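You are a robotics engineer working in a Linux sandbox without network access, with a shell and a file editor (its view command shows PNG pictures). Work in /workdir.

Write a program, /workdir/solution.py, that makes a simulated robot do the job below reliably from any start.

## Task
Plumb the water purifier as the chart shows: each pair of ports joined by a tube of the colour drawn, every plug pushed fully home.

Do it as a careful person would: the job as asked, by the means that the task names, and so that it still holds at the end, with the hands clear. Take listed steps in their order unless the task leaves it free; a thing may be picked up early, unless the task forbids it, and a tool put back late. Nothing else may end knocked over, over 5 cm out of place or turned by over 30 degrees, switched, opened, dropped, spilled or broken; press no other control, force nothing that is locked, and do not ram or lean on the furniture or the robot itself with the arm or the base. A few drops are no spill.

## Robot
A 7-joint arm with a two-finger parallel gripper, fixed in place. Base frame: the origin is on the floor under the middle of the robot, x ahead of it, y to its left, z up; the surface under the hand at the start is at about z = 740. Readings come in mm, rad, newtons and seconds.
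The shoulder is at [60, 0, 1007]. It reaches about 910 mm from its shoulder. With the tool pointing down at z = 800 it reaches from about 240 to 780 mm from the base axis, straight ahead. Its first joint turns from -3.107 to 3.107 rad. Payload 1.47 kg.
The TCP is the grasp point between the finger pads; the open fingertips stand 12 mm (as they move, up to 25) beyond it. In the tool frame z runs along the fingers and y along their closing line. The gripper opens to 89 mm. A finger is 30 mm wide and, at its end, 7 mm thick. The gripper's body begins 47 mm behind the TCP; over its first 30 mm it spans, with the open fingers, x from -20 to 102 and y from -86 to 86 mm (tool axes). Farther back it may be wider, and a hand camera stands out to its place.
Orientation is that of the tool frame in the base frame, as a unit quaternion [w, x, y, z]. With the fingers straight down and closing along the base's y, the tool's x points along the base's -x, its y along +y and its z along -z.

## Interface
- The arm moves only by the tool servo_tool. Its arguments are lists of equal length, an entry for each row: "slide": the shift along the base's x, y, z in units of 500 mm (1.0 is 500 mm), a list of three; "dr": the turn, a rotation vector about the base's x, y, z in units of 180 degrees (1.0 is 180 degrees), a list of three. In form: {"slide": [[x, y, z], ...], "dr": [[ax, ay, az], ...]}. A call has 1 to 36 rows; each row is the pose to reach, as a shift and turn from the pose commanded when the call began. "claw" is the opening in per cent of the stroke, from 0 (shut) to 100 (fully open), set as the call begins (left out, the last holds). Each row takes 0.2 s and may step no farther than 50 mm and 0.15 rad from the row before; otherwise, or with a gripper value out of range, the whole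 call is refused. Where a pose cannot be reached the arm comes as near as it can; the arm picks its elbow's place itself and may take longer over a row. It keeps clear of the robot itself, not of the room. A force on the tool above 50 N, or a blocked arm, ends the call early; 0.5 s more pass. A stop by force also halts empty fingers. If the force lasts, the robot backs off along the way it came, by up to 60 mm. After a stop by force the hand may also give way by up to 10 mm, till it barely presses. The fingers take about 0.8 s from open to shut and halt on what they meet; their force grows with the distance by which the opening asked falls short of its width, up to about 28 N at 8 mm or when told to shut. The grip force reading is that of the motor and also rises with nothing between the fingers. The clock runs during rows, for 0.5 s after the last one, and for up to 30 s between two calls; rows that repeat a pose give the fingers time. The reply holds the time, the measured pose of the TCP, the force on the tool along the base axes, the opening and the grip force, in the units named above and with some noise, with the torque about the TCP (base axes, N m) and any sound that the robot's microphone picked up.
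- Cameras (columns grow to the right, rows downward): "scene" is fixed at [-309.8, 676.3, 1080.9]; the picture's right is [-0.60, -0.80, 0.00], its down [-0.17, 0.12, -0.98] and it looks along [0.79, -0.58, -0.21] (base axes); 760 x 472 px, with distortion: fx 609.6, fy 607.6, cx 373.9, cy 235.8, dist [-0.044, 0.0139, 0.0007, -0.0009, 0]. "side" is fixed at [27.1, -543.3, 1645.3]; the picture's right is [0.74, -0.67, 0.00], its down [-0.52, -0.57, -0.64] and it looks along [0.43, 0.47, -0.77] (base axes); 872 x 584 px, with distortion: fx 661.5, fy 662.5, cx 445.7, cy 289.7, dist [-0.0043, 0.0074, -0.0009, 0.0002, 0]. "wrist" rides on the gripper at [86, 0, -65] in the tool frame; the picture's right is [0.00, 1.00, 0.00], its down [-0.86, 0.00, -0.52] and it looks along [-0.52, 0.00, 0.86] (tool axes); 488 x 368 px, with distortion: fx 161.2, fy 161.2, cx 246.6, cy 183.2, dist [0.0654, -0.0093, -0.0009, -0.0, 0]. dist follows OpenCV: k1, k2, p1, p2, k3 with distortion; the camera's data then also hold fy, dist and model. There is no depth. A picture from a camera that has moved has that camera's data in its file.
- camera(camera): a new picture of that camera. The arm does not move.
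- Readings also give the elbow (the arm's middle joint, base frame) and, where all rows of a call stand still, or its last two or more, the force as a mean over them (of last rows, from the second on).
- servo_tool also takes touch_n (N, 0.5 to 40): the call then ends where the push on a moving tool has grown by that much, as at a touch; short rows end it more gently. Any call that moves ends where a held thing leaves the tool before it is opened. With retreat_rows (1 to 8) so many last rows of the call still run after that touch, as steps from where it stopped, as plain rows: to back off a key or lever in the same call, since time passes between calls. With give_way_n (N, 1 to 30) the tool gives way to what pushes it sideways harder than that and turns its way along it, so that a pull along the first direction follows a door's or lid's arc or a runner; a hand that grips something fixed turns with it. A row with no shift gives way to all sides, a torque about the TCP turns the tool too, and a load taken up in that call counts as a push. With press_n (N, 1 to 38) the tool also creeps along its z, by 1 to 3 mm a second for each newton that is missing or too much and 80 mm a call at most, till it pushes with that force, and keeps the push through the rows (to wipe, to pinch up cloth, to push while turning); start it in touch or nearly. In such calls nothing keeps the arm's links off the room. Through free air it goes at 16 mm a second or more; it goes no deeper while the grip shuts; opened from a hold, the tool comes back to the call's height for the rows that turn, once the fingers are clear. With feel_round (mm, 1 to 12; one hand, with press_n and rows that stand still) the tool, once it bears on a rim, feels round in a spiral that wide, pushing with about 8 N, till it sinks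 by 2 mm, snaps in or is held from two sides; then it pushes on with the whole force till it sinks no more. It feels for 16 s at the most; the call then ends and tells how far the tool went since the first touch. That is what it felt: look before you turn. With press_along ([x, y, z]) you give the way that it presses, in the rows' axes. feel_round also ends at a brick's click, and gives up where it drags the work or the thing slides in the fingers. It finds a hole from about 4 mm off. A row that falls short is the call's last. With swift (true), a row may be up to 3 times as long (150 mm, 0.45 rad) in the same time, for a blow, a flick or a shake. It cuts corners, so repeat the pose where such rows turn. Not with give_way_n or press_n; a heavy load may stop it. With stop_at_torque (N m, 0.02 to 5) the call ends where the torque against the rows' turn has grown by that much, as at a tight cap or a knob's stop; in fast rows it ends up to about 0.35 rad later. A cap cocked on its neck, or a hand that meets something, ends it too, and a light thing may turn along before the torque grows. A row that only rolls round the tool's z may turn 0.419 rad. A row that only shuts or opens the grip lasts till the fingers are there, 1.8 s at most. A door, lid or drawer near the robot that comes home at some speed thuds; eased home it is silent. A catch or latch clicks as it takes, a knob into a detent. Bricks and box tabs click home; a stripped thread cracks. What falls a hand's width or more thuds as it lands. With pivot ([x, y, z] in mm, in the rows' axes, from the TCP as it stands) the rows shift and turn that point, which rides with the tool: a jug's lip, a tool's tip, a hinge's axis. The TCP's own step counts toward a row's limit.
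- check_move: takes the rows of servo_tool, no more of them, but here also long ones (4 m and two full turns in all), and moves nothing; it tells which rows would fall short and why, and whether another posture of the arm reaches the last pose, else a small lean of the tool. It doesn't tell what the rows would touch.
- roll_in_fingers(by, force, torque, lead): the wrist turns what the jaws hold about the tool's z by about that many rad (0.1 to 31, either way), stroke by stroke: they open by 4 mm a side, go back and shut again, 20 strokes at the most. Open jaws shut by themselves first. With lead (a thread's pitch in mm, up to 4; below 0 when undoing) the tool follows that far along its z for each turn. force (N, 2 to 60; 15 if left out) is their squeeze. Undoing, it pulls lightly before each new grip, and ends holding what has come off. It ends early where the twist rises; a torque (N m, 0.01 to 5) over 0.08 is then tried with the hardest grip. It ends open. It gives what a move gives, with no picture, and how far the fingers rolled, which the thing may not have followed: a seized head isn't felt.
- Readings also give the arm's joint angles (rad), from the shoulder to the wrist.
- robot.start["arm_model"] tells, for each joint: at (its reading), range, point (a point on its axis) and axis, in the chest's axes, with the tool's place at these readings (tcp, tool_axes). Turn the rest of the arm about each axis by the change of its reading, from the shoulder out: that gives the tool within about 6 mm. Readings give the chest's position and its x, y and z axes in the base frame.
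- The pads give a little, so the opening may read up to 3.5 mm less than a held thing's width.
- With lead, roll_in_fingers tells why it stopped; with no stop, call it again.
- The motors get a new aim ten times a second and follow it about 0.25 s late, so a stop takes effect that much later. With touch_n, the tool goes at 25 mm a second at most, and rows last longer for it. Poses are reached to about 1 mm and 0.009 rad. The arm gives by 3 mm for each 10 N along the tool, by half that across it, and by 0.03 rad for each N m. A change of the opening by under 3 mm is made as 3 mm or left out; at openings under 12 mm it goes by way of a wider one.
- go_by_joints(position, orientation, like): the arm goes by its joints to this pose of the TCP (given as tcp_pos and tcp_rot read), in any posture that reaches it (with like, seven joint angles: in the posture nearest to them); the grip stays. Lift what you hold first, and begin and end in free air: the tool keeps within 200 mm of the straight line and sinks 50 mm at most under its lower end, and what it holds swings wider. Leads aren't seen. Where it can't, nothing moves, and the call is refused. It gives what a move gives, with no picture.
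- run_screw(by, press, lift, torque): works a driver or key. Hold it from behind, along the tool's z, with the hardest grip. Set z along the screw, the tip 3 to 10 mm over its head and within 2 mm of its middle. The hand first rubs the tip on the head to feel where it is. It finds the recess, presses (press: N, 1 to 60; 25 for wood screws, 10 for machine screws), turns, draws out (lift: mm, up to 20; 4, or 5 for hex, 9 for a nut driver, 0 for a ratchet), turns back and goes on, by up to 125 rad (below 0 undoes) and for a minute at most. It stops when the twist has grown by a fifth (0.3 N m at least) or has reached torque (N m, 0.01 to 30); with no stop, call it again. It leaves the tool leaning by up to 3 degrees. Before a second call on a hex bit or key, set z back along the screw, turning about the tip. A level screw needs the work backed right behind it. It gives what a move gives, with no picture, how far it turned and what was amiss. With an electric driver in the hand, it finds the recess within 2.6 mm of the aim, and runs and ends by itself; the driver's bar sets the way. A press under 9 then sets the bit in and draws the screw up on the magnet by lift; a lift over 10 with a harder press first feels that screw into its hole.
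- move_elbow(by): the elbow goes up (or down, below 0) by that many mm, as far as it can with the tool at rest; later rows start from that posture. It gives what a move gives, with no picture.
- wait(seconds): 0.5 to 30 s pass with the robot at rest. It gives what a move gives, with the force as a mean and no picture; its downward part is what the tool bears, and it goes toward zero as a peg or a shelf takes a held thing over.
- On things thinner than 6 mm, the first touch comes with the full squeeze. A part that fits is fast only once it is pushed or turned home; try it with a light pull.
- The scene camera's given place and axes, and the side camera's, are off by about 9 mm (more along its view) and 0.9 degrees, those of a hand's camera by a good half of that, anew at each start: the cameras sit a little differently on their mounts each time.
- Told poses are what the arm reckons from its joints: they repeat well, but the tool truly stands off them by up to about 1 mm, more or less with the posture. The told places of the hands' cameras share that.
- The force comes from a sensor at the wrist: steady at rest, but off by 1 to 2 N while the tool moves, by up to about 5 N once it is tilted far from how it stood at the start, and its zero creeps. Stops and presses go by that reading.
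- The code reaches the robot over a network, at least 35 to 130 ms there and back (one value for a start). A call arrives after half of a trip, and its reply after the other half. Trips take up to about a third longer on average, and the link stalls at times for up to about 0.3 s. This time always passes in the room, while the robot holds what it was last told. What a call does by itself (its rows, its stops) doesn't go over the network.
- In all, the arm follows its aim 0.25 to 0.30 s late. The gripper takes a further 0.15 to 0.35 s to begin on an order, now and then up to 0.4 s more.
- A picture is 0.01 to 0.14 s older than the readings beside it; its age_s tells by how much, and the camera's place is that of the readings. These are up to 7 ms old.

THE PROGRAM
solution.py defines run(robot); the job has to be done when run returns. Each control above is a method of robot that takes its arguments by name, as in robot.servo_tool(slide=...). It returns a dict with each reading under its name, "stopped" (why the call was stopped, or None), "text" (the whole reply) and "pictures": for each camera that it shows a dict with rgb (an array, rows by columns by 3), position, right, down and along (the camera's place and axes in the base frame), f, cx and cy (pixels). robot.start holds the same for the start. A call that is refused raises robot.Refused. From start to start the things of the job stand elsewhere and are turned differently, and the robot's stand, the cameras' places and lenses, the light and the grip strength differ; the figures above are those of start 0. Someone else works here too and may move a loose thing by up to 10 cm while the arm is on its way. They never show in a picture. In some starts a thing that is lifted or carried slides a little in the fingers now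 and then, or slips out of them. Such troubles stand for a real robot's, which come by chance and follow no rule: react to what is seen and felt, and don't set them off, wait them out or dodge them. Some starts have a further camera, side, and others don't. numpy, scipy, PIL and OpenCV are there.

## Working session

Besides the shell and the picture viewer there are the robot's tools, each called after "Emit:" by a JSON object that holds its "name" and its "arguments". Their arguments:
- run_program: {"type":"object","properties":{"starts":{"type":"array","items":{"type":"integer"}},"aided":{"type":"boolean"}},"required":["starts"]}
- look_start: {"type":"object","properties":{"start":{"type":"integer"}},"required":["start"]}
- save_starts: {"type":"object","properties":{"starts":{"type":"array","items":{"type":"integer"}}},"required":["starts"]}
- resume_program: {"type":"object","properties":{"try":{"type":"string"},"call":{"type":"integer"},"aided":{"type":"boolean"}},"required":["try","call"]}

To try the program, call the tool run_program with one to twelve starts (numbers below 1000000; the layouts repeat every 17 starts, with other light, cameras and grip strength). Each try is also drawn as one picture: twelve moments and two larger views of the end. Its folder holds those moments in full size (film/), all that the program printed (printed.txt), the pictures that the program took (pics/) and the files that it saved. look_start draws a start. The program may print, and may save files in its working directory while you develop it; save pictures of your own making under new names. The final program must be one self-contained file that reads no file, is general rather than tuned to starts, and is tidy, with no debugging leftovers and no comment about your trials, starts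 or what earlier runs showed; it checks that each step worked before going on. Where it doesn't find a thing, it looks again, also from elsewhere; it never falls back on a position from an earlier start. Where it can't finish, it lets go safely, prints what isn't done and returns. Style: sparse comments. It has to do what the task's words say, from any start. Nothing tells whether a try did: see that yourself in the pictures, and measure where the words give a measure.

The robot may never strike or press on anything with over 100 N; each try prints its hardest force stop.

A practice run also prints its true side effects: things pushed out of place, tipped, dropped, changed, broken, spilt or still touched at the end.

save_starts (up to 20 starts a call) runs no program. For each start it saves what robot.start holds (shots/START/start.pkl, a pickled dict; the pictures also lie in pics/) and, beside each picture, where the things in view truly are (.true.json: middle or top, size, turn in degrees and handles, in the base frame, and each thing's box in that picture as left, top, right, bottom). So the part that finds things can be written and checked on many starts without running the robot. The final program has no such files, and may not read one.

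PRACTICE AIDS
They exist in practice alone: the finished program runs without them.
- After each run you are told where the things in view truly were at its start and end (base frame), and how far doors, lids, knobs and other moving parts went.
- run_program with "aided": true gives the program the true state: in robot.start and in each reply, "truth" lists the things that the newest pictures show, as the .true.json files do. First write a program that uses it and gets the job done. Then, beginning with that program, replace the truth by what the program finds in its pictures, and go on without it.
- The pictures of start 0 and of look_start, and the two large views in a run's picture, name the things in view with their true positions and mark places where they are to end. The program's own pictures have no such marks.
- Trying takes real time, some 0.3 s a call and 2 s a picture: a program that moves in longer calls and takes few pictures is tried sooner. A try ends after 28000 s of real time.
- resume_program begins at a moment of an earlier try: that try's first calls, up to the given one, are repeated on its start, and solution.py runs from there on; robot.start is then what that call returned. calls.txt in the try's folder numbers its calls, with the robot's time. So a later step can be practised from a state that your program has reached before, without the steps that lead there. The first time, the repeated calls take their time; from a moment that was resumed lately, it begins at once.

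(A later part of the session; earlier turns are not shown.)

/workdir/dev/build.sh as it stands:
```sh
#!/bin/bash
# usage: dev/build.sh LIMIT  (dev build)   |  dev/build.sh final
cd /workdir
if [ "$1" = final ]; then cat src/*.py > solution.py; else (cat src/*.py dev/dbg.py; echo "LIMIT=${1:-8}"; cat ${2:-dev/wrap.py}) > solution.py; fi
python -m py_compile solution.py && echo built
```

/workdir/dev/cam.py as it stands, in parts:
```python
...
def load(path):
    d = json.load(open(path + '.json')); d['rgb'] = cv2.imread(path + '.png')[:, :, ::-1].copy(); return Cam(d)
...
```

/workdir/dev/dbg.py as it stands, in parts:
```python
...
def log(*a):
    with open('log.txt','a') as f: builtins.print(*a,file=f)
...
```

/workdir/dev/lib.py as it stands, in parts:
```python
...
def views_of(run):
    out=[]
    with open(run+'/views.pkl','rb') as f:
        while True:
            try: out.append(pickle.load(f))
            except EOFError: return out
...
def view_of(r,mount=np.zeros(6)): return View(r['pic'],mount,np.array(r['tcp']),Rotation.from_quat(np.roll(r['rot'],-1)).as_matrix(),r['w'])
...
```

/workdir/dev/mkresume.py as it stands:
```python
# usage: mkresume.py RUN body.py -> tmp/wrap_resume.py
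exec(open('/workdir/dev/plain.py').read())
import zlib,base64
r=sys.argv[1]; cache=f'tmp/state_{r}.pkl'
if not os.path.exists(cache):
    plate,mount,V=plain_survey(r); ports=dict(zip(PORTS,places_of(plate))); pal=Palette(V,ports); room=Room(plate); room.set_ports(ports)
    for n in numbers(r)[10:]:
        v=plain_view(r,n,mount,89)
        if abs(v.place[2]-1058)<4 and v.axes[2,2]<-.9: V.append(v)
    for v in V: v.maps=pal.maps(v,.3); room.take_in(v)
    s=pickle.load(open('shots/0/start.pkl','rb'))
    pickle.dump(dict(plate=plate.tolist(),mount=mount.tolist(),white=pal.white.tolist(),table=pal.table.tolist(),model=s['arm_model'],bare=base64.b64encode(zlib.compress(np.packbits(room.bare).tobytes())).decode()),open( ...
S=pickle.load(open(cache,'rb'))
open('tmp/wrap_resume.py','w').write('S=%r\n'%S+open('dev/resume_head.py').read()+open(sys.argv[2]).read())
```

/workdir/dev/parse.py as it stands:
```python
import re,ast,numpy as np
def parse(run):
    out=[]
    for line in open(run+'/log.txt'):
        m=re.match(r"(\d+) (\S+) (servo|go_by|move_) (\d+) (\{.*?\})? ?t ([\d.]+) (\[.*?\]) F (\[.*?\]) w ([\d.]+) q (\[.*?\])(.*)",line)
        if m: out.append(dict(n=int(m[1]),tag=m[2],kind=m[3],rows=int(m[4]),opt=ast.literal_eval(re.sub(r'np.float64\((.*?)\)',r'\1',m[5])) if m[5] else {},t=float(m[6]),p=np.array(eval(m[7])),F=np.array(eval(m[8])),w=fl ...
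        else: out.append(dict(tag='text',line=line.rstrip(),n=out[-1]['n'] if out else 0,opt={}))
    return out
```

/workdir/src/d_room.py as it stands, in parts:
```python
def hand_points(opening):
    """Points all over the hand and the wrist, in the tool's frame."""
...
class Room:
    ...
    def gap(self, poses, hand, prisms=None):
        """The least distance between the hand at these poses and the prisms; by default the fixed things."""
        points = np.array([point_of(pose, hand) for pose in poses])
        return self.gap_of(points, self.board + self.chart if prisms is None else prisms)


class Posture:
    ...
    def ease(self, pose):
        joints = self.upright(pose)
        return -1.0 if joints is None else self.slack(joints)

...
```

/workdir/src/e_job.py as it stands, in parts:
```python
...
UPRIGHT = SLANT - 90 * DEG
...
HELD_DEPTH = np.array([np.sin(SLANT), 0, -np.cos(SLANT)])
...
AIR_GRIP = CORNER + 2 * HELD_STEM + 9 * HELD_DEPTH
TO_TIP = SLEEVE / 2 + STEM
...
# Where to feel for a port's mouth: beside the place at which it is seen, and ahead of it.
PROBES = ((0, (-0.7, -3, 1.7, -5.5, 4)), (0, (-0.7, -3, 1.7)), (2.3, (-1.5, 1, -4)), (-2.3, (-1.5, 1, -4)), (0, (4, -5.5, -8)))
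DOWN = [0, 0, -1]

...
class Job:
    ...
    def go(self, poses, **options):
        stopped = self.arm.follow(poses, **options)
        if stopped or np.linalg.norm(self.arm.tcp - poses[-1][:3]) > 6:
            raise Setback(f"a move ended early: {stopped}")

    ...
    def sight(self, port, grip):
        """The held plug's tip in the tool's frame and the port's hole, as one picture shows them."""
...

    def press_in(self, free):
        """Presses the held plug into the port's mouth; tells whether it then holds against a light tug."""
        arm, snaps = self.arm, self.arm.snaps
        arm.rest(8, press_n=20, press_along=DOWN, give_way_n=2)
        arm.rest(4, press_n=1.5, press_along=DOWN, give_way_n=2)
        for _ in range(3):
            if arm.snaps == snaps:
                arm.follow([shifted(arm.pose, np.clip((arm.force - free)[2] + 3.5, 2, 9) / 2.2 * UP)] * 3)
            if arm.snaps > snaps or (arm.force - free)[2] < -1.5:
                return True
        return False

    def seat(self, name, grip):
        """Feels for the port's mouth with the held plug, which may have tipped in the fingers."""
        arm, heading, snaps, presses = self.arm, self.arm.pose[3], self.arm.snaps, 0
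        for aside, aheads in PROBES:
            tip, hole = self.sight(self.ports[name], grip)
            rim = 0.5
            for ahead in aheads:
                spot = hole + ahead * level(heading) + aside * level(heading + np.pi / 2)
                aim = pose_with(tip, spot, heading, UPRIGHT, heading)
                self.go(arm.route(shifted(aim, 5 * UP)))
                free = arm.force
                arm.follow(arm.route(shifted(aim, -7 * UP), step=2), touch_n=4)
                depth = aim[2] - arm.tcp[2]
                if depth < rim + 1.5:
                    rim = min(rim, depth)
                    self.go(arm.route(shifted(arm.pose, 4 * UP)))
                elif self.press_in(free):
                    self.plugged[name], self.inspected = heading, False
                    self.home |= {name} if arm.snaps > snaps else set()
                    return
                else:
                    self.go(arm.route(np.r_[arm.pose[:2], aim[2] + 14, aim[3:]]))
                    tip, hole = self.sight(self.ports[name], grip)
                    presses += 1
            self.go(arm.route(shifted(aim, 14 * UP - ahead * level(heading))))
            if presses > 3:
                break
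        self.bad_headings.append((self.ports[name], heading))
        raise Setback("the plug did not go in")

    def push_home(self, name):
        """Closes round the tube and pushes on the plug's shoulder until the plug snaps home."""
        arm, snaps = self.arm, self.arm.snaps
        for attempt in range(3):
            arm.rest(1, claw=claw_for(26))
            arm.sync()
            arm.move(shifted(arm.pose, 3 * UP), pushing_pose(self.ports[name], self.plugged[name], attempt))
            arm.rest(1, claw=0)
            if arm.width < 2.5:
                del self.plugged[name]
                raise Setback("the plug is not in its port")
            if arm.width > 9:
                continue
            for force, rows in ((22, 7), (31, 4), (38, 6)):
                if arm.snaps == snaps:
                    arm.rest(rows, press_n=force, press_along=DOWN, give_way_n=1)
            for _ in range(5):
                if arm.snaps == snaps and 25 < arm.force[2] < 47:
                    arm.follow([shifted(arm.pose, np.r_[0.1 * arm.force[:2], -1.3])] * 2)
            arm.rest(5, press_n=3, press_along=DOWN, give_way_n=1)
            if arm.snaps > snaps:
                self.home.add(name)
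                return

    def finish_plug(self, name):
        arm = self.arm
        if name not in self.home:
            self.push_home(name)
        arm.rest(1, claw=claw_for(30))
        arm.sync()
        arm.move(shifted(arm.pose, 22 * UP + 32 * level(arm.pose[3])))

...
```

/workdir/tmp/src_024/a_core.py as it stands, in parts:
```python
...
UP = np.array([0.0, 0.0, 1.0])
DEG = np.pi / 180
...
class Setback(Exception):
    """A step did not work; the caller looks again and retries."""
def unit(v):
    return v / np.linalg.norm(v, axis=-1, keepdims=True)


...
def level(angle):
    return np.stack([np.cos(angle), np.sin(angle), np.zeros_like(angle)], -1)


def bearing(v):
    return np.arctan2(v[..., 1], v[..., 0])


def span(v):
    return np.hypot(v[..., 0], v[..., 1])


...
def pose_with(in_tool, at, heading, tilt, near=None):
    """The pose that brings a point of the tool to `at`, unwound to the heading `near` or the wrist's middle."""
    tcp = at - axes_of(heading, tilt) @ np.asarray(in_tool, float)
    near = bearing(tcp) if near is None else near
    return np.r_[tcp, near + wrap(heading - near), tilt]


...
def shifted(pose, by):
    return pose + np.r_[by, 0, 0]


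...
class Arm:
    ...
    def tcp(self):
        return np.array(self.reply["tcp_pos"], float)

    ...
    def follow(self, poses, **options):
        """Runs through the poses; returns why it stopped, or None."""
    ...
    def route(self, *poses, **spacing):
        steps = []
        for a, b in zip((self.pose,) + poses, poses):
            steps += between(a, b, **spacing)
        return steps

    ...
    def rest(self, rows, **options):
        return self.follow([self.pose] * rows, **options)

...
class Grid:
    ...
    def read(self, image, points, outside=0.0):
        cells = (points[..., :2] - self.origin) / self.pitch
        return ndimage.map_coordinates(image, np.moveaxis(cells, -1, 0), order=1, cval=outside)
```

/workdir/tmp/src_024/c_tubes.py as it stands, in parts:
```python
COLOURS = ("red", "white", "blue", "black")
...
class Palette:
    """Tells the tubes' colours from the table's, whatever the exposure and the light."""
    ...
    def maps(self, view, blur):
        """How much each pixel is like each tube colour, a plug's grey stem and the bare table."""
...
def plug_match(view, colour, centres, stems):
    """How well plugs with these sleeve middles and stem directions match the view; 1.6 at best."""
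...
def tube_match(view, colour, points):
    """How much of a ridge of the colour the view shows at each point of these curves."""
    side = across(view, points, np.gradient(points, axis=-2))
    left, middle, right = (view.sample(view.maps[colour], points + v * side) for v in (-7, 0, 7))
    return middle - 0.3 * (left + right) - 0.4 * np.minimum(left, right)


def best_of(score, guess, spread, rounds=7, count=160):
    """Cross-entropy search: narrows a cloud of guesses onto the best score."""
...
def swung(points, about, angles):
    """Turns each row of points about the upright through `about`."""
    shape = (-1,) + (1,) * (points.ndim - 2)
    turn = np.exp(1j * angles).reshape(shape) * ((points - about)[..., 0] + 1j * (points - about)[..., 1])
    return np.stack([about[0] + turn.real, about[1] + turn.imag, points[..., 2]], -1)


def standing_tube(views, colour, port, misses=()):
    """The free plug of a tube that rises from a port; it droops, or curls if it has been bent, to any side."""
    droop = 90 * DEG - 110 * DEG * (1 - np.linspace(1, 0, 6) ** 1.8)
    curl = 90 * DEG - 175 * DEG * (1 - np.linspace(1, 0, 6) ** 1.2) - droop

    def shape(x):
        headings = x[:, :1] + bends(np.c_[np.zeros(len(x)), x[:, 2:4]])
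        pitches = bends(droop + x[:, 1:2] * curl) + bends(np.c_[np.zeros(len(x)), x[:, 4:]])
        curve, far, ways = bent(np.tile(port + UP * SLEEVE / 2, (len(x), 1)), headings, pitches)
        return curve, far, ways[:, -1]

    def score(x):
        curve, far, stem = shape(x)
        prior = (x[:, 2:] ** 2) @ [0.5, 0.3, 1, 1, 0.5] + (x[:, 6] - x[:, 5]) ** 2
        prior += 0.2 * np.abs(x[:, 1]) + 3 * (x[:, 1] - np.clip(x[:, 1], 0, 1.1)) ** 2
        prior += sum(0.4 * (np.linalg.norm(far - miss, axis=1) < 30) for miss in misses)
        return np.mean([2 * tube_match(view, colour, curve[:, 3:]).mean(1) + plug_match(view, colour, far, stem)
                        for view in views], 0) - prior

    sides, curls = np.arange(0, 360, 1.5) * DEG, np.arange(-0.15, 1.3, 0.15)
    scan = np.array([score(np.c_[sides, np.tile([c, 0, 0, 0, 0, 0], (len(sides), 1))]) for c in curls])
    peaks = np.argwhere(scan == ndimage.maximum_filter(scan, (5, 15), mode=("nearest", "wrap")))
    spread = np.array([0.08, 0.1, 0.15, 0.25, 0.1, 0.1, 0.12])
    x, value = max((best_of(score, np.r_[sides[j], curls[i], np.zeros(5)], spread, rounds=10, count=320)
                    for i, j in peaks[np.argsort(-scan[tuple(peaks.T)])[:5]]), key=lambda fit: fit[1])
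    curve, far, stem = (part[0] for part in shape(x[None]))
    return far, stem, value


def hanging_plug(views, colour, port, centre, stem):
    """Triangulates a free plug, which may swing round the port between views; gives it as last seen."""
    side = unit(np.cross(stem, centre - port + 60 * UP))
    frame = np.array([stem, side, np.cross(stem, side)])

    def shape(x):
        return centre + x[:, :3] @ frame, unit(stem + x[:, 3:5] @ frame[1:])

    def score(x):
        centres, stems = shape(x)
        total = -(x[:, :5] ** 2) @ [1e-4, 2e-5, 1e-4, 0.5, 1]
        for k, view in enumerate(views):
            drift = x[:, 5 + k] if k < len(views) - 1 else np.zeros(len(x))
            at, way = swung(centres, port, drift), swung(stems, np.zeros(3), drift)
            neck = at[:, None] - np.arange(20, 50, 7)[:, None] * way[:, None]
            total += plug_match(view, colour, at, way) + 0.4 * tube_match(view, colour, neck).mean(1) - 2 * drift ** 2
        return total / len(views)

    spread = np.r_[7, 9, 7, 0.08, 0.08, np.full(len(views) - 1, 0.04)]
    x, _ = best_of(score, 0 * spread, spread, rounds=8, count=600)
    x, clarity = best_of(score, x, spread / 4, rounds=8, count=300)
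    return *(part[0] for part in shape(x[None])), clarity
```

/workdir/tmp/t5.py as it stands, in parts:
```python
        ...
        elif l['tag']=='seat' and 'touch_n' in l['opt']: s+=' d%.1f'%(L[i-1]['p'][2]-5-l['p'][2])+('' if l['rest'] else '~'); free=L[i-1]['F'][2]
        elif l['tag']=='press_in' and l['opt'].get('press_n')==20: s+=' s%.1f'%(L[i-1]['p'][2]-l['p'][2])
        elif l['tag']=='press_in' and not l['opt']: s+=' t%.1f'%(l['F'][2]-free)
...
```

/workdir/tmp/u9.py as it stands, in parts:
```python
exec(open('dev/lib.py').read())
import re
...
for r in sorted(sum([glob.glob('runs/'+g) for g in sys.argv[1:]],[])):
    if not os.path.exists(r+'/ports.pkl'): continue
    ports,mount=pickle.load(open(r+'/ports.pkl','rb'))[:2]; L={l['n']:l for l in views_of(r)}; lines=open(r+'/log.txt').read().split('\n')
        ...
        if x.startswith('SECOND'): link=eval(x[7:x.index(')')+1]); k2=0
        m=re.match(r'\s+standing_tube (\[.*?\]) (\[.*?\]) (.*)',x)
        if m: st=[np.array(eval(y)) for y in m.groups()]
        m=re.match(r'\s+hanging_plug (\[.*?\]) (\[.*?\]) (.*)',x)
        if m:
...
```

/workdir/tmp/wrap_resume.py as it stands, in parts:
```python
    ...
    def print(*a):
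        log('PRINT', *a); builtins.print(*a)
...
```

```bash
cd /workdir; python tmp/t5.py 'runs/02[12]*' | sed 's/ SNAP.*//' | cut -c1-150 > tmp/t5.txt; grep -c . tmp/t5.txt; python - <<'EOF'
import re,numpy as np,collections
flat=[];mouth=[];bad=[];n=collections.Counter()
for l in open('/workdir/tmp/t5.txt'):
    T=l.split(':',1)[-1].split()
    for i,t in enumerate(T):
        if re.match(r'd-?\d',t):
            d=float(t[1:].rstrip('~'))
            if i+1<len(T) and T[i+1][0]=='s':
                last=not any(re.match(r'd-?\d',u) for u in T[i+1:])
                (mouth if last else bad).append((d,float(T[i+1][1:]),t.endswith('~')))
            else: flat.append(d)
    n[sum(bool(re.match(r'd-?\d',t)) for t in T)]+=1
print(sorted(n.items()))
print('flat',len(flat),np.percentile(flat,[0,5,25,50,75,95,100]))
M=np.array(mouth); print('mouth',len(M),np.percentile(M,[0,5,25,50,75,95,100],axis=0).T, M[:,2].sum())
print('bad',bad)
EOF
grep -E 'd.*d.*d' tmp/t5.txt | head -50
```

```text
219
[(0, 28), (1, 156), (2, 12), (3, 18), (4, 1), (6, 1), (7, 3)]
flat 71 [-1.5  -0.75  0.2   0.7   1.2   1.95  3.2 ]
mouth 191 [[ 0.9   2.2   3.4   4.2   4.95  5.8   6.5 ]
 [ 5.4   6.35  7.05  7.5   8.3  10.05 11.9 ]
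 [ 0.    0.    0.    0.    0.    1.    1.  ]] 20.0
bad [(3.5, 2.0, False), (1.2, 1.9, False), (2.7, 5.9, False)]
  22 P DRAIN: [-0.5] d1.4 d0.7 d4.0 s8.3 t-3.4
  129 P SEDIMENT_OUT: [0.5] d3.5 s2.0 t0.0 t-0.2 t-0.2 [-1.5] d1.2 s1.9 t-0.2 t-0.1 t-0.1 [-2.0] d5.9~ s10.5
  162 S CARBON_IN: [-1.0] d1.3 d0.5 d5.0 s7.0 t-6.6
  212 S TASTE_IN: [-2.5] d1.1 d0.3 d2.8 s6.8 t-2.2
  73 P WASTE: [-3.5] d1.7 d1.3 d-0.4 d0.4 d-0.5 d-0.1 [-3.5] d3.0 s7.7 t-2.6
  277 P DRAIN: [1.1] d0.7 d0.1 d1.5 d1.0 d0.3 d0.0 [1.1] d3.8 s10.1 t-2.8
  318 S RESTRICTOR_O: [-1.0] d2.7 d0.1 d1.1 d0.6 d0.6 d0.2 [-2.0] d4.0 s6.9 t-1.4 t-3.4
  127 P MEMBRANE_OUT: !a move ended early: stopped i
  261 S PUMP_IN: [-1.0] d1.5 d-0.7 d3.5 s7.2 t-2.3
  44 S RESTRICTOR_O: [-1.5] d1.6 d0.2 d4.5 s10.1
  275 P MEMBRANE_IN: !a move ended early: stopped i
  22 P DRAIN: [-0.5] d1.1 d1.2 d4.3 s8.1 t-1.2 t-3.9
  51 S RESTRICTOR_O: [-2.5] d-0.9 d0.2 d2.7 s8.2 t-3.4
  87 P WASTE: [-1.5] d0.2 d-0.2 d3.8 s7.3 t-4.1
  143 P SEDIMENT_OUT: [-2.0] d1.1 d0.8 d4.3 s6.7 t-4.9
  172 S CARBON_IN: [-4.0] d-0.8 d-1.5 d0.9 s8.5 t-6.1
  205 P MEMBRANE_OUT: [-0.5] d0.5 d0.8 d3.0 s7.6 t-3.2
  234 S TASTE_IN: [-2.5] d0.3 d-1.0 d1.2 s7.6 t-3.9
  387 S PUMP_OUT: [2.0] d2.0 d0.2 d4.2 s7.4 t-2.0
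  22 P WASTE: [-0.5] d1.4 d0.3 d4.5 s7.3 t-3.7
  77 P MEMBRANE_OUT: [-1.0] d0.6 d-0.2 d3.2 s7.9 t-4.4
  106 S TASTE_IN: [-3.0] d0.5 d0.4 d0.8 d1.0 d2.7 s5.9 t0.0 t-0.2 t-0.1 [-4.0] d2.2 s6.5 t-4.4
  307 S CARBON_IN: [-4.0] d1.7 d1.2 d3.9 s8.4 t-2.5
  45 S RESTRICTOR_O: [-1.5] d0.1 d0.9 d0.4 d4.1 s7.0 t-1.8
  317 S PUMP_IN: [-3.0] d1.9 d-0.7 d0.9 s8.7 t-3.0
```

```bash
cd /workdir; cp -r src tmp/src_025; python - <<'EOF'
p='src/e_job.py'; s=open(p).read()
old=s[s.index("    def seat(self, name, grip):"):s.index("    def push_home(self, name):")]
new='''    def aim(self, tip, spot, heading, ahead=0):
        """The pose that stands the held plug on `spot` if it has tipped in the fingers by so much at its tip."""
        hand = hand_points(14)
        for share in (1, 0.7, 0.4, 0):
            pose = pose_with(tip - ahead * HELD_DEPTH, spot, heading, UPRIGHT + share * ahead / (TO_TIP + 4), heading)
            if self.room.gap([shifted(pose, -14 * UP)], hand[hand[:, 2] < -40]) > 3 and self.posture.ease(pose) > 0:
                break
        return pose

    def seat(self, name, grip):
        """Feels for the port's mouth with the held plug and presses it in."""
        arm, heading, snaps, jams, too_far = self.arm, self.arm.pose[3], self.arm.snaps, 0, []
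        for aside, aheads in PROBES:
            tip, hole = self.sight(self.ports[name], grip)
            above, rim = shifted(self.aim(tip, hole, heading), 14 * UP), 0.5
            for ahead in aheads:
                if any(ahead / limit >= 1 for limit in too_far):
                    continue
                aim = self.aim(tip, hole + aside * level(heading + np.pi / 2), heading, ahead)
                self.go(arm.route(shifted(aim, 5 * UP)))
                free = arm.force
                arm.follow(arm.route(shifted(aim, -7 * UP), step=2), touch_n=4)
                depth = aim[2] - arm.tcp[2]
                if depth < rim + 1.5:
                    rim = min(rim, depth)
                    self.go(arm.route(shifted(arm.pose, 4 * UP)))
                    continue
                sunk = self.press_down()
                if self.holds(free, snaps):
                    self.plugged[name], self.inspected = heading, False
                    self.home |= {name} if arm.snaps > snaps else set()
                    return
                self.go(arm.route(np.r_[arm.pose[:2], aim[2] + 6, aim[3:]]))
                if sunk < 1.2 and depth < 3.6:
                    rim = depth
                    continue
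                jams += 1
                too_far += [ahead] * bool(depth + sunk > 13 and abs(ahead) > 2)
                self.go(arm.route(above))
                tip, hole = self.sight(self.ports[name], grip)
            self.go(arm.route(above))
            if jams > 5:
                break
        self.bad_headings.append((self.ports[name], heading))
        raise Setback("the plug did not go in")

'''
s=s.replace(old,new)
old=s[s.index("    def press_in(self, free):"):s.index("    def aim(self, tip")]
new='''    def press_down(self):
        """Presses the held plug down and eases off again; tells how far it sank."""
        height = self.arm.tcp[2]
        self.arm.rest(8, press_n=20, press_along=DOWN, give_way_n=2)
        sunk = height - self.arm.tcp[2]
        self.arm.rest(4, press_n=1.5, press_along=DOWN, give_way_n=2)
        return sunk

    def holds(self, free, snaps):
        """Whether the plug has snapped home or resists a light tug."""
        arm = self.arm
        for _ in range(3):
            if arm.snaps == snaps:
                arm.follow([shifted(arm.pose, np.clip((arm.force - free)[2] + 3.5, 2, 9) / 2.2 * UP)] * 3)
            if arm.snaps > snaps or (arm.force - free)[2] < -1.5:
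                return True
        return False

'''
s=s.replace(old,new)
old=s[s.index("PROBES = "):s.index("DOWN = [0")]
new='''PROBES = ((0, (-0.7, -3, 1.7, -5.5, 4)), (0, (-0.7, -3, 1.7, -8, 6.5, -10.5, 9)), (2.3, (-1.5, 1, -4, -7, 4)),
          (-2.3, (-1.5, 1, -4, -7, 4)), (0, (-4.3, 2.8, -6.8, 5.3, -9.3, -12)))
'''
s=s.replace(old,new)
open(p,'w').write(s)
EOF
cat > tmp/body1.py <<'EOF'

def body(j):
    log("SECOND ('white','x','%s')" % NAME)
    try: j.seat(NAME, AIR_GRIP); print('seated'); j.finish_plug(NAME); print(j.home)
    except Setback as e: print(e)
NAME='PUMP OUT'
EOF
sed -i "s/'press_in'/'press_down'/g" tmp/t5.py; python dev/mkresume.py 025_start115 tmp/body1.py && dev/build.sh 8 tmp/wrap_resume.py
```

```text
built
```

Emit:
{"name": "resume_program", "arguments": {"try": "025_start115", "call": 414, "aided": true}}

```text
start 115: the program ran to its end; ended at 777 s after 71 calls; force stops 0; side effects: none; picture: runs/031_start115/film.png
truly, at the start (base frame, mm): red tube middle [459.0, 279.0, 745.0]; red tube plug middle [334.0, 281.0, 747.0], turned -91.0 degrees; red tube plug middle [583.0, 277.0, 747.0], turned -91.0 degrees; white tube middle [437.0, -279.0, 745.0]; white tube plug middle [313.0, -287.0, 747.0], turned -87.0 degrees; white tube plug middle [561.0, -272.0, 747.0], turned -87.0 degrees; white tube middle [351.0, 301.0, 745.0]; white tube plug middle [231.0, 271.0, 747.0], turned -76.0 degrees; white tube plug middle [472.0, 332.0, 747.0], turned -76.0 degrees; white tube middle [475.0, 389.0, 745.0]; white tube plug middle [351.0, 390.0, 747.0], turned -91.0 degrees; white tube plug middle [600.0, 393.0, 747.0], turned -87.0 degrees; blue tube middle [480.0, -335.0, 745.0]; blue tube plug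 middle [356.0, -350.0, 747.0], turned -81.0 degrees; blue tube plug middle [604.0, -330.0, 747.0], turned -90.0 degrees; blue tube middle [508.0, 422.0, 745.0]
truly, at the end (base frame, mm): red tube middle [252.0, 141.0, 880.0]; red tube plug middle [245.0, 175.0, 813.0], turned -175.0 degrees; red tube plug middle [261.0, 107.0, 812.0], turned -159.0 degrees; white tube middle [307.0, -144.0, 877.0]; white tube plug middle [343.0, -133.0, 812.0], turned -168.0 degrees; white tube plug middle [273.0, -137.0, 812.0], turned -27.0 degrees; white tube middle [320.0, 145.0, 879.0]; white tube plug middle [311.0, 178.0, 812.0], turned -175.0 degrees; white tube plug middle [331.0, 110.0, 812.0], turned -173.0 degrees; white tube middle [406.0, 149.0, 879.0]; white tube plug middle [415.0, 182.0, 812.0], turned 128.0 degrees; white tube plug middle [401.0, 113.0, 812.0], turned -151.0 degrees; blue tube middle [447.0, -137.0, 878.0]; blue tube plug middle [483.0, -127.0, 812.0], turned 178.0 degrees; blue tube plug middle [412.0, -130.0, 812.0], turned 3.0 degrees; blue tube middle [508.0, 422.0, 745.0]
seated
{'PUMP OUT'}
```

```bash
cd /workdir; cut -c1-175 runs/031_start115/log.txt | sed 's/ q \[[^]]*\]//'
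```

```text
SECOND ('white','x','PUMP OUT')
1 sight pic
    hole_beside [415.8, 180.53, 806.64] 0.5600000023841858
    held_plug [-6.5, 1.4, 21.13]
2 go servo 1  t 680.5 [421.8, 199.2, 852.3] F [-1.2, 1.0, -0.5] w 13.5
3 seat servo 6 {'touch_n': 4} t 682.3 [421.3, 199.4, 844.4] F [-1.3, 0.4, 0.5] w 13.5 stopped in row 6: the force on the tool ch
4 go servo 1  t 683.2 [421.9, 198.4, 848.7] F [-1.3, 0.9, -0.7] w 13.5
5 go servo 1  t 684.2 [421.5, 197.9, 849.6] F [-1.5, 0.4, -0.4] w 13.5
6 seat servo 6 {'touch_n': 4} t 686.0 [421.7, 198.3, 843.1] F [-1.4, 0.6, 0.0] w 13.5 stopped in row 6: the force on the tool ch
7 go servo 1  t 686.9 [421.8, 198.5, 847.0] F [-1.5, 1.0, -0.3] w 13.5
8 go servo 2  t 687.9 [421.3, 198.3, 853.3] F [-1.3, 0.6, -0.2] w 13.5
9 seat servo 6 {'touch_n': 4} t 689.9 [421.2, 197.9, 844.9] F [-1.5, 0.5, 0.1] w 13.5 stopped in row 6: the force on the tool ch
10 press_down servo 8 {'press_n': 20, 'give_way_n': 2} t 692.1 [421.5, 198.4, 844.8] F [-2.1, -0.1, 19.3] w 13.5
11 press_down servo 4 {'press_n': 1.5, 'give_way_n': 2} t 693.6 [419.5, 197.0, 845.0] F [-0.2, 0.9, 2.4] w 13.5
12 holds servo 3  t 694.9 [419.4, 196.9, 846.9] F [-0.9, 0.4, 0.0] w 13.5
13 holds servo 3  t 696.1 [419.3, 197.1, 848.4] F [-1.0, 0.8, -0.4] w 13.5
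14 holds servo 3  t 697.4 [419.2, 197.0, 850.6] F [-0.9, 0.4, 0.0] w 13.5
15 go servo 1  t 698.2 [418.9, 196.6, 852.6] F [-1.0, 0.3, -0.2] w 13.5
16 go servo 2  t 699.5 [421.1, 199.2, 848.5] F [-1.4, 0.9, -0.6] w 13.5
17 seat servo 6 {'touch_n': 4} t 701.2 [421.6, 199.2, 841.7] F [-1.8, 0.5, -0.1] w 13.5 stopped in row 6: the force on the tool ch
18 go servo 1  t 702.1 [421.4, 199.1, 845.2] F [-1.4, 0.9, -0.4] w 13.5
19 go servo 3  t 703.5 [420.4, 197.5, 854.5] F [-1.1, 0.6, -0.3] w 13.5
20 seat servo 6 {'touch_n': 4} t 705.6 [421.0, 197.1, 845.4] F [-0.9, 0.4, 0.1] w 13.5 stopped in row 6: the force on the tool ch
21 press_down servo 8 {'press_n': 20, 'give_way_n': 2} t 707.8 [421.2, 197.8, 845.2] F [-3.3, -0.7, 22.3] w 13.5
22 press_down servo 4 {'press_n': 1.5, 'give_way_n': 2} t 709.3 [418.8, 196.1, 845.2] F [0.1, 0.6, 2.4] w 13.5
23 holds servo 3  t 710.6 [418.2, 195.9, 847.1] F [-1.3, 0.6, -0.3] w 13.5
24 holds servo 3  t 711.8 [418.4, 196.1, 849.4] F [-1.3, 0.6, -0.4] w 13.5
25 holds servo 3  t 713.1 [418.3, 196.4, 850.5] F [-0.8, 0.5, -0.3] w 13.5
26 go servo 1  t 714.0 [417.7, 196.2, 854.0] F [-1.0, 0.4, -0.5] w 13.5
27 go servo 1  t 714.9 [420.9, 198.4, 860.8] F [-1.0, 0.8, -0.5] w 13.5
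28 sight pic
    hole_beside [415.86, 180.5, 806.4] 0.5600000023841858
    held_plug [-6.18, 1.2, 21.51]
29 go servo 1  t 716.1 [420.9, 198.7, 860.6] F [-1.0, 1.2, -0.4] w 13.5
30 sight pic
    hole_beside [415.62, 180.6, 806.38] 0.5600000023841858
    held_plug [-6.18, 1.2, 21.51]
31 go servo 1  t 717.1 [420.2, 198.2, 851.0] F [-1.8, 0.7, 0.0] w 13.5
32 seat servo 6 {'touch_n': 4} t 718.9 [421.3, 198.6, 844.2] F [-1.3, 0.3, 0.4] w 13.5 stopped in row 6: the force on the tool c
33 press_down servo 8 {'press_n': 20, 'give_way_n': 2} t 721.1 [421.6, 199.3, 844.0] F [-1.9, -0.2, 20.0] w 13.5
34 press_down servo 4 {'press_n': 1.5, 'give_way_n': 2} t 722.6 [419.5, 198.2, 844.1] F [-0.1, 1.3, 2.0] w 13.5
35 holds servo 3  t 723.9 [419.5, 198.4, 845.9] F [-1.4, 0.8, -0.1] w 13.5
36 holds servo 3  t 725.1 [419.3, 198.3, 847.4] F [-1.5, 1.0, -0.4] w 13.5
37 holds servo 3  t 726.4 [419.3, 198.3, 849.5] F [-1.3, 1.0, -0.5] w 13.5
38 go servo 1  t 727.3 [419.4, 198.3, 851.4] F [-1.3, 0.7, -0.1] w 13.5
39 go servo 1  t 728.1 [422.3, 198.8, 849.4] F [-1.1, 1.1, -0.4] w 13.5
40 seat servo 6 {'touch_n': 4} t 729.9 [421.9, 198.9, 843.3] F [-1.5, 0.8, 0.1] w 13.5 stopped in row 5: the force on the tool c
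41 go servo 1  t 730.8 [421.6, 199.0, 847.8] F [-1.3, 0.8, -0.2] w 13.5
42 go servo 2  t 731.8 [420.5, 197.9, 852.9] F [-1.7, 1.0, -0.3] w 13.5
43 seat servo 6 {'touch_n': 4} t 733.7 [420.8, 197.7, 844.9] F [-0.8, 0.5, 0.4] w 13.5 stopped in row 6: the force on the tool cha
44 go servo 1  t 734.6 [420.6, 197.6, 848.7] F [-1.3, 0.7, 0.0] w 13.5
45 go servo 3  t 735.9 [422.6, 200.4, 848.5] F [-2.0, 0.8, -0.4] w 13.5
46 seat servo 6 {'touch_n': 4} t 738.0 [421.9, 199.5, 838.3] F [-1.7, 0.6, -0.2] w 13.5 stopped in row 6: the force on the tool ch
47 press_down servo 8 {'press_n': 20, 'give_way_n': 2} t 740.3 [422.4, 200.0, 832.0] F [-4.4, 0.0, 18.9] w 13.5
48 press_down servo 4 {'press_n': 1.5, 'give_way_n': 2} t 741.8 [422.3, 199.8, 832.1] F [0.6, 1.3, 2.4] w 13.5
49 holds servo 3  t 743.0 [422.1, 199.8, 832.2] F [2.9, 1.2, -5.0] w 13.5
PRINT seated
50 push_home servo 1 {'claw': 29.27927927927928} t 744.9 [420.8, 200.0, 834.3] F [-1.7, 0.3, -0.7] w 25.5
51 push_home servo 6  t 746.7 [419.9, 190.9, 863.6] F [-0.9, 0.0, 0.0] w 25.5
52 push_home servo 1 {'claw': 0} t 748.2 [420.2, 191.0, 863.8] F [-1.4, 0.3, -0.2] w 5.2
53 push_home servo 7 {'press_n': 22, 'give_way_n': 1} t 750.3 [421.1, 193.2, 862.3] F [-2.1, 0.8, 19.8] w 5.2
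54 push_home servo 4 {'press_n': 31, 'give_way_n': 1} t 751.8 [421.2, 193.7, 861.8] F [-2.2, -0.6, 29.7] w 5.2
55 push_home servo 6 {'press_n': 38, 'give_way_n': 1} t 753.6 [420.8, 194.4, 861.4] F [-1.4, -0.7, 37.6] w 5.2
56 push_home servo 2  t 754.7 [420.8, 194.4, 861.4] F [-3.1, -0.4, 39.9] w 5.2
57 push_home servo 2  t 755.8 [420.7, 194.4, 861.4] F [-2.2, 0.1, 41.2] w 5.2
58 push_home servo 2  t 756.9 [420.6, 194.5, 861.4] F [-3.9, -0.9, 46.0] w 5.2
59 push_home servo 2  t 758.0 [420.6, 194.5, 861.3] F [-3.5, -2.5, 48.1] w 5.2
60 push_home servo 5 {'press_n': 3, 'give_way_n': 1} t 759.6 [417.6, 191.0, 861.0] F [1.9, 2.0, 3.8] w 5.2
61 push_home servo 1 {'claw': 29.27927927927928} t 761.5 [415.1, 189.6, 857.2] F [-1.0, 0.2, -0.3] w 26.0
62 push_home servo 2  t 762.6 [415.8, 181.6, 872.5] F [-0.8, 0.4, -0.2] w 26.0
63 push_home servo 1 {'claw': 0} t 764.1 [415.9, 181.6, 872.4] F [-1.0, 0.5, -0.3] w 5.2
64 push_home servo 7 {'press_n': 22, 'give_way_n': 1} t 766.2 [417.2, 183.1, 867.6] F [-2.4, -1.1, 22.3] w 5.2
65 push_home servo 4 {'press_n': 31, 'give_way_n': 1} t 767.7 [417.7, 183.5, 865.9] F [-2.5, -0.9, 31.0] w 5.2
66 push_home servo 6 {'press_n': 38, 'give_way_n': 1} t 769.5 [417.1, 184.2, 865.7] F [-2.7, -0.8, 38.6] w 5.2
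67 push_home servo 2  t 770.6 [417.1, 184.2, 865.7] F [-3.7, -0.9, 41.4] w 5.2
68 push_home servo 2  t 771.7 [415.7, 182.5, 860.7] F [-2.8, -1.1, 33.9] w 5.2 heard: snap
69 push_home servo 5 {'press_n': 3, 'give_way_n': 1} t 773.4 [413.8, 181.2, 866.1] F [2.2, 1.7, 4.3] w 5.2
70 finish_plug servo 1 {'claw': 33.78378378378378} t 775.6 [412.4, 179.1, 862.7] F [-0.8, 0.6, 0.1] w 30.0
71 finish_plug servo 1  t 776.5 [423.5, 208.8, 884.0] F [-1.1, 0.2, -0.3] w 30.0
PRINT {'PUMP OUT'}
```

```bash
cd /workdir; python - <<'EOF'
p='src/e_job.py'; s=open(p).read()
old=s[s.index("                depth = aim[2] - arm.tcp[2]\n"):s.index("            self.go(arm.route(above))\n            if jams > 5:")]
new='''                depth = aim[2] - arm.tcp[2]
                if depth < rim + 1.5 or self.press_down() < 1.2:
                    rim = min(depth, rim if depth < rim + 1.5 else 3)
                    self.go(arm.route(shifted(arm.pose, 4 * UP)))
                    continue
                if aim[2] - arm.tcp[2] > 13 and abs(ahead) > 2:
                    too_far.append(ahead)
                if self.holds(free, snaps):
                    self.plugged[name], self.inspected = heading, False
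                    self.home |= {name} if arm.snaps > snaps else set()
                    return
                self.go(arm.route(np.r_[arm.pose[:2], aim[2] + 6, aim[3:]], above))
                tip, hole = self.sight(self.ports[name], grip)
                jams += 1
'''
s=s.replace(old,new)
open(p,'w').write(s)
EOF
sed -n 283,292p runs/025_start105/calls.txt; sed -i "s/NAME='PUMP OUT'/NAME='PUMP IN'/" tmp/body1.py; python dev/mkresume.py 025_start105 tmp/body1.py && dev/build.sh 8 tmp/wrap_resume.py
```

```text
283 481.4 s camera
284 481.7 s check_move
285 483.7 s servo_tool
286 485.6 s servo_tool
287 489.5 s servo_tool
288 489.6 s camera
289 490.5 s servo_tool
290 492.4 s servo_tool
291 494.6 s servo_tool
292 496.1 s servo_tool
built
```

```bash
cd /workdir; python - <<'EOF'
p='src/c_tubes.py'; s=open(p).read()
old=s[s.index("def hanging_plug("):]
new='''def hanging_plug(views, colour, port, centre, stem):
    """Triangulates a free plug, which may swing round the port between views; gives it as last seen."""
    out = level(bearing(centre - port))
    side = np.cross(UP, out)
    frame = np.array([stem, side, np.cross(stem, side)])

    def shape(x):
        centres = centre + x[:, :3] @ frame
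        dip = (dip_at(centres - port) + x[:, 4])[:, None]
        return centres, unit(out * np.cos(dip) - UP * np.sin(dip) + (stem @ side + x[:, 3:4]) * side)

    def score(x):
        centres, stems = shape(x)
        total = -(x[:, :5] ** 2) @ [1e-4, 2e-5, 1e-4, 0.5, np.interp(span(centre - port), (170, 178), (W_CURL, W_FRESH))]
        for k, view in enumerate(views):
            drift = x[:, 5 + k] if k < len(views) - 1 else np.zeros(len(x))
            at, way = swung(centres, port, drift), swung(stems, np.zeros(3), drift)
            neck = at[:, None] - np.arange(20, 50, 7)[:, None] * way[:, None]
            total += plug_match(view, colour, at, way) + 0.4 * tube_match(view, colour, neck).mean(1) - 2 * drift ** 2
        return total / len(views)

    spread = np.r_[7, 9, 7, 0.08, 0.08, np.full(len(views) - 1, 0.04)]
    x, _ = best_of(score, 0 * spread, spread, rounds=8, count=600)
    x, clarity = best_of(score, x, spread / 4, rounds=8, count=300)
    return *(part[0] for part in shape(x[None])), clarity


def dip_at(offset):
    """How steeply a free plug points down at this offset from the port that holds its tube."""
    return (19.3 + 0.8 * (181 - span(offset)) + 0.4 * (72.5 - offset[..., 2])) * DEG


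W_CURL, W_FRESH = 2, 10
'''
s=s.replace(old,new); open(p,'w').write(s)
EOF
cat > tmp/u10.py <<'EOF'
exec(open('dev/lib.py').read())
import re
new=hanging_plug; G={}; 
for f in sorted(glob.glob('tmp/src_025/[abc]*.py')): exec(open(f).read(),G)
rows=[]
for r in sorted(sum([glob.glob('runs/'+g) for g in ('021*','022*','024*')],[])):
    ports,mount=pickle.load(open(r+'/ports.pkl','rb'))[:2]; A=views_of(r); L={l['n']:l for l in A}; lines=open(r+'/log.txt').read().split('\n')
    pal=Palette([view_of(l,mount) for l in A if l['tag']=='survey'],ports); pair=[]
    for k,x in enumerate(lines):
        if x.startswith('SECOND'): link=eval(x[7:x.index(')')+1]); pair=[]
        m=re.match(r'\s+standing_tube (\[.*?\]) (\[.*?\]) (.*)',x)
        if m:
            o=[np.array(eval(y)) for y in m.groups()]
            st=o if not lines[k-2].strip().startswith('standing') and not 'st' in dir() or o[2]>st[2] or fresh_st else st; fresh_st=False
        if x.startswith('SECOND'): fresh_st=True; st=[0,0,-1]
        if re.match(r'\s+hanging_plug',x):
            pair.append(L[int(lines[k-1].split()[0])])
            if len(pair)<2 or not pair[1]['truth']: continue
            V=[view_of(l,mount) for l in pair]
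            for v in V: v.maps=pal.maps(v,.8)
            out=[]
            for f,w in ((G['hanging_plug'],0),(new,(1,3)),(new,(2,10)),(new,(5,30))):
                if w: W_CURL,W_FRESH=w
                c,s=st[0],unit(st[1])
                for n in (1,2): c,s,cl=f(V[:n],COLOURS.index(link[0]),ports[link[1]],c,s)
                t=min([t for t in pair[1]['truth'] if 'plug' in t['name']],key=lambda t:np.linalg.norm(np.array(t['centre'])-c)); e=np.array(t['centre'])-c-7.5*s
                if np.linalg.norm(e)>25: break
                out.append([np.degrees(np.arcsin(-s[2]))-(90-t['tilt']),e@s,e@unit(np.cross(np.cross(s,level(bearing(c-ports[link[1]]))+UP),s)),cl])
            else:
                rows.append((r[5:8]+r[-2:],pair[1]['n'],link[0],span(c-ports[link[1]]),np.array(out))); print(*rows[-1][:3],round(rows[-1][3]),*rows[-1][4].round(1),flush=True)
pickle.dump(rows,open('tmp/u10.pkl','wb'))
E=np.array([x[4] for x in rows if x[3]>177]); print(np.percentile(E,[0,5,50,95,100],axis=0).transpose(1,2,0))
EOF
nohup python tmp/u10.py > tmp/u10.txt 2>&1 &
sleep 45; cat tmp/u10.txt
```

```text
02155 161 blue 182 [ 0.8 -1.1  1.5  1.8] [ 0.3 -1.1  1.6  1.8] [ 0.3 -1.2  1.6  1.8] [-0.1 -1.1  1.5  1.8]
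02155 204 white 180 [3.7 0.3 0.2 1.7] [2.7 0.2 0.4 1.7] [1.  0.3 0.4 1.7] [1.2 0.1 0.6 1.7]
02155 255 white 180 [ 1.2  0.2 -0.1  1.7] [ 0.7  0.2 -0.1  1.7] [0.8 0.1 0.1 1.7] [ 0.6 -0.   0.3  1.7]
02155 364 red 181 [ 0.5 -0.7 -0.   1.7] [-0.7 -0.7  0.3  1.7] [-0.7 -0.7  0.4  1.7] [-0.3 -0.8  0.2  1.7]
02155 414 white 182 [ 0.2 -0.8  1.5  1.7] [ 0.  -0.7  1.2  1.7] [-0.1 -0.8  1.3  1.7] [-0.2 -0.6  1.   1.7]
02156 171 white 183 [ 4.7 -1.3 -1.3  1.6] [ 0.2 -1.6 -0.7  1.6] [-1.4 -1.7 -0.2  1.6] [-1.7 -1.7 -0.3  1.6]
02156 220 blue 181 [-3.5 -2.1  0.9  1.7] [-1.7 -2.   0.4  1.7] [-1.1 -1.9  0.2  1.7] [-0.8 -1.9  0.1  1.7]
02156 276 red 181 [-0.4  0.5  2.5  1.7] [0.7 0.6 2.  1.7] [0.7 0.6 2.1 1.7] [1.2 0.7 2.  1.7]
02156 349 white 181 [2.  0.7 1.3 1.7] [0.7 0.7 1.5 1.7] [-0.   0.8  1.4  1.7] [-0.5  0.8  1.4  1.7]
02156 397 white 182 [1.8 0.3 1.8 1.8] [0.6 0.4 1.7 1.8] [0.3 0.5 1.6 1.8] [0.3 0.3 1.9 1.8]
02160 176 blue 182 [ 1.1 -0.5  1.3  1.7] [ 0.1 -0.7  1.5  1.7] [ 0.4 -0.6  1.5  1.7] [ 0.3 -0.7  1.7  1.7]
02160 230 white 181 [ 1.8  0.3 -0.5  1.8] [ 0.4  0.1 -0.2  1.8] [-0.6  0.1 -0.1  1.8] [-0.8  0.2 -0.1  1.8]
02160 281 white 182 [-6.2  0.1 -0.9  1.5] [ 0.8  0.8 -2.2  1.5] [-0.8  0.1 -1.3  1.5] [-0.6  0.4 -1.2  1.5]
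02160 391 white 180 [ 5.4 -0.6 -1.4  1.8] [ 1.7 -0.8 -1.1  1.8] [ 0.9 -0.7 -1.   1.8] [ 0.6 -0.8 -1.   1.8]
02160 441 red 179 [-3.7 -1.2  1.7  1.7] [ 0.4 -1.   0.6  1.7] [ 0.9 -1.   0.5  1.7] [ 1.4 -1.   0.5  1.7]
02163 85 white 182 [ 6.6 -0.5 -1.   1.7] [ 1.9 -0.8 -0.1  1.7] [-0.6 -0.8  0.6  1.7] [-0.9 -0.6  0.4  1.7]
02163 147 white 182 [ 3.8 -0.9  0.7  1.7] [ 1.5 -1.   1.1  1.7] [-0.  -1.   1.4  1.7] [-0.5 -1.1  1.5  1.7]
02163 256 red 182 [0.2 0.2 1.5 1.8] [0.5 0.3 1.3 1.8] [0.1 0.1 1.6 1.8] [-0.   0.3  1.5  1.8]
02163 397 white 174 [ 4.2 -0.  -1.9  1.8] [ 4.9  0.1 -2.   1.8] [ 4.8  0.2 -2.1  1.8] [ 5.2  0.1 -2.   1.8]
02163 504 blue 181 [ 0.6 -2.1  1.3  1.8] [ 0.4 -2.2  1.2  1.8] [ 0.2 -2.1  1.2  1.8] [ 0.2 -2.1  1.4  1.8]
02253 170 white 181 [3.7 0.7 0.2 1.7] [1.6 0.7 0.3 1.7] [0.8 0.8 0.3 1.7] [0.4 0.7 0.5 1.7]
02253 225 blue 183 [1.3 0.5 0.9 1.8] [0.3 0.5 1.  1.8] [-0.2  0.6  1.   1.8] [-0.4  0.5  0.9  1.8]
02253 275 white 182 [ 6.  -1.7 -1.6  1.8] [ 2.2 -1.9 -0.7  1.8] [ 0.5 -1.7 -0.3  1.8] [-0.1 -2.2  0.2  1.8]
02253 335 white 182 [ 1.7 -2.5 -1.   1.8] [-0.7 -2.9 -0.3  1.8] [-0.8 -3.  -0.   1.8] [-0.7 -3.   0.   1.8]
02253 433 red 182 [-0.4 -2.1 -0.4  1.8] [-0.4 -2.2 -0.3  1.8] [-0.8 -2.2 -0.4  1.8] [-1.  -2.2 -0.3  1.8]
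02257 156 white 181 [ 3.5  0.8 -0.2  1.7] [0.6 0.6 0.2 1.7] [0.2 0.6 0.3 1.7] [0.3 0.5 0.3 1.7]
02257 219 blue 182 [ 2.6 -0.6  0.7  1.8] [ 0.3 -0.5  0.7  1.8] [-0.4 -0.5  0.9  1.8] [-0.6 -0.6  0.9  1.8]
02257 268 white 181 [ 3.5 -0.6 -0.9  1.8] [ 0.1 -0.6 -0.7  1.8] [ 0.1 -0.6 -0.5  1.8] [ 0.1 -0.7 -0.5  1.8]
02257 342 white 181 [ 3.8 -0.6 -1.5  1.8] [-0.  -0.8 -1.2  1.8] [-0.5 -0.8 -1.1  1.8] [-0.6 -0.8 -1.   1.8]
02257 442 red 180 [ 0.2 -0.7 -0.4  1.7] [ 0.1 -0.9 -0.1  1.7] [ 0.5 -0.7 -0.3  1.7] [ 0.2 -0.7 -0.4  1.7]
02261 152 white 182 [ 3.2 -1.2 -0.1  1.7] [ 1.7 -1.5  0.2  1.6] [-0.  -1.4  0.3  1.6] [-0.8 -1.4  0.2  1.6]
02261 204 blue 182 [ 0.6 -2.1 -0.1  1.7] [-0.8 -2.1  0.2  1.7] [-0.8 -2.2  0.2  1.7] [-0.7 -2.2  0.3  1.7]
02261 256 white 182 [ 2.  -1.3  1.3  1.7] [-1.2 -1.1  1.4  1.7] [-0.9 -1.1  1.3  1.7] [-0.9 -1.2  1.4  1.7]
02261 369 white 181 [ 1.2 -0.3  1.   1.7] [ 0.4 -0.2  0.8  1.7] [ 0.  -0.3  1.2  1.7] [ 0.2 -0.2  1.1  1.7]
02261 430 red 181 [-2.4  0.4  2.2  1.7] [-0.6  0.5  1.6  1.7] [0.5 0.5 1.7 1.7] [0.5 0.5 1.7 1.7]
02262 179 white 181 [ 1.6 -2.1 -1.3  1.8] [ 0.9 -2.2 -1.   1.8] [ 0.6 -2.1 -1.   1.8] [ 0.4 -2.1 -0.9  1.8]
02262 242 blue 181 [ 1.5 -2.7 -0.9  1.8] [ 0.2 -2.7 -0.9  1.8] [-0.3 -2.8 -0.7  1.8] [-0.6 -2.7 -0.8  1.8]
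02262 298 red 181 [0.2 1.2 0.8 1.8] [0.2 1.1 0.7 1.8] [-0.1  1.   0.9  1.8] [-0.2  1.1  0.8  1.8]
02262 347 white 181 [ 5.8  1.5 -0.6  1.7] [ 0.8  1.6 -0.4  1.7] [-0.2  1.3 -0.   1.7] [-0.1  1.4 -0.1  1.7]
02262 395 white 181 [ 2.6  2.2 -0.9  1.8] [ 0.1  1.9 -0.2  1.8] [-0.3  1.8 -0.   1.8] [-0.3  1.8  0.   1.8]
02264 113 blue 181 [-2.1 -2.9 -0.6  1.8] [-1.  -2.7 -0.9  1.8] [-0.5 -2.7 -0.9  1.8] [-0.4 -2.8 -0.8  1.8]
02264 314 white 183 [-1.6 -3.7  0.5  1.5] [-1.4 -3.9  0.6  1.5] [-1.1 -3.9  0.5  1.5] [-0.8 -3.8  0.4  1.5]
02264 370 white 182 [3.4 0.3 0.2 1.7] [ 0.8 -0.   1.1  1.7] [-0.1  0.3  1.   1.7] [-0.5  0.2  1.1  1.7]
02264 427 white 182 [1.1 0.8 1.5 1.7] [-0.5  0.6  2.   1.7] [0.  0.6 2.  1.7] [-0.3  0.6  1.9  1.7]
02264 545 red 183 [2.6 0.4 0.3 1.8] [0.2 0.1 1.  1.8] [-0.4  0.1  1.1  1.8] [-0.9  0.2  1.1  1.8]
02265 166 blue 182 [2.7 0.4 0.8 1.8] [1.2 0.6 0.7 1.8] [0.3 0.4 1.  1.8] [0.2 0.3 1.1 1.8]
02265 217 white 181 [3.3 0.4 0.7 1.7] [1.1 0.5 1.  1.7] [0.4 0.6 1.  1.7] [0.1 0.5 1.2 1.7]
02265 267 white 182 [-0.2 -2.1  0.   1.6] [-0.7 -2.1 -0.1  1.6] [-0.5 -2.   0.   1.6] [-0.3 -2.3  0.5  1.6]
```

Emit:
{"name": "resume_program", "arguments": {"try": "025_start105", "call": 287, "aided": true}}

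```text
start 105: the program ran to its end; ended at 563 s after 58 calls; force stops 0; side effects: purifier plug carbon out is still touched; picture: runs/032_start105/film.png
truly, at the start (base frame, mm): red tube middle [481.0, 220.0, 745.0]; red tube plug middle [357.0, 228.0, 747.0], turned -94.0 degrees; red tube plug middle [605.0, 211.0, 747.0], turned -94.0 degrees; white tube middle [544.0, -325.0, 745.0]; white tube plug middle [420.0, -336.0, 747.0], turned -85.0 degrees; white tube plug middle [668.0, -314.0, 747.0], turned -85.0 degrees; white tube middle [562.0, 229.0, 745.0]; white tube plug middle [438.0, 242.0, 747.0], turned -96.0 degrees; white tube plug middle [686.0, 216.0, 747.0], turned -96.0 degrees; white tube middle [485.0, 365.0, 747.0]; white tube plug middle [370.0, 319.0, 747.0], turned -68.0 degrees; white tube plug middle [598.0, 419.0, 747.0], turned -58.0 degrees; blue tube middle [618.0, -358.0, 745.0]; blue tube plug middle [494.0, -358.0, 747.0], turned -90.0 degrees; blue tube plug middle [743.0, -358.0, 747.0], turned -90.0 degrees; blue tube middle [592.0, 397.0, 745.0]
truly, at the end (base frame, mm): red tube middle [481.0, 220.0, 745.0]; red tube plug middle [357.0, 228.0, 747.0], turned -94.0 degrees; red tube plug middle [605.0, 211.0, 747.0], turned -94.0 degrees; white tube middle [462.0, -177.0, 878.0]; white tube plug middle [498.0, -169.0, 812.0], turned 173.0 degrees; white tube plug middle [428.0, -171.0, 812.0], turned 5.0 degrees; white tube middle [477.0, 111.0, 890.0]; white tube plug middle [475.0, 135.0, 841.0], turned -149.0 degrees; white tube plug middle [489.0, 75.0, 812.0], turned -166.0 degrees; white tube middle [485.0, 365.0, 747.0]; white tube plug middle [370.0, 319.0, 747.0], turned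 -68.0 degrees; white tube plug middle [598.0, 419.0, 747.0], turned -58.0 degrees; blue tube middle [602.0, -172.0, 878.0]; blue tube plug middle [638.0, -164.0, 812.0], turned 177.0 degrees; blue tube plug middle [567.0, -166.0, 812.0], turned 5.0 degrees; blue tube middle [592.0, 397.0, 745.0]
the plug did not go in
```

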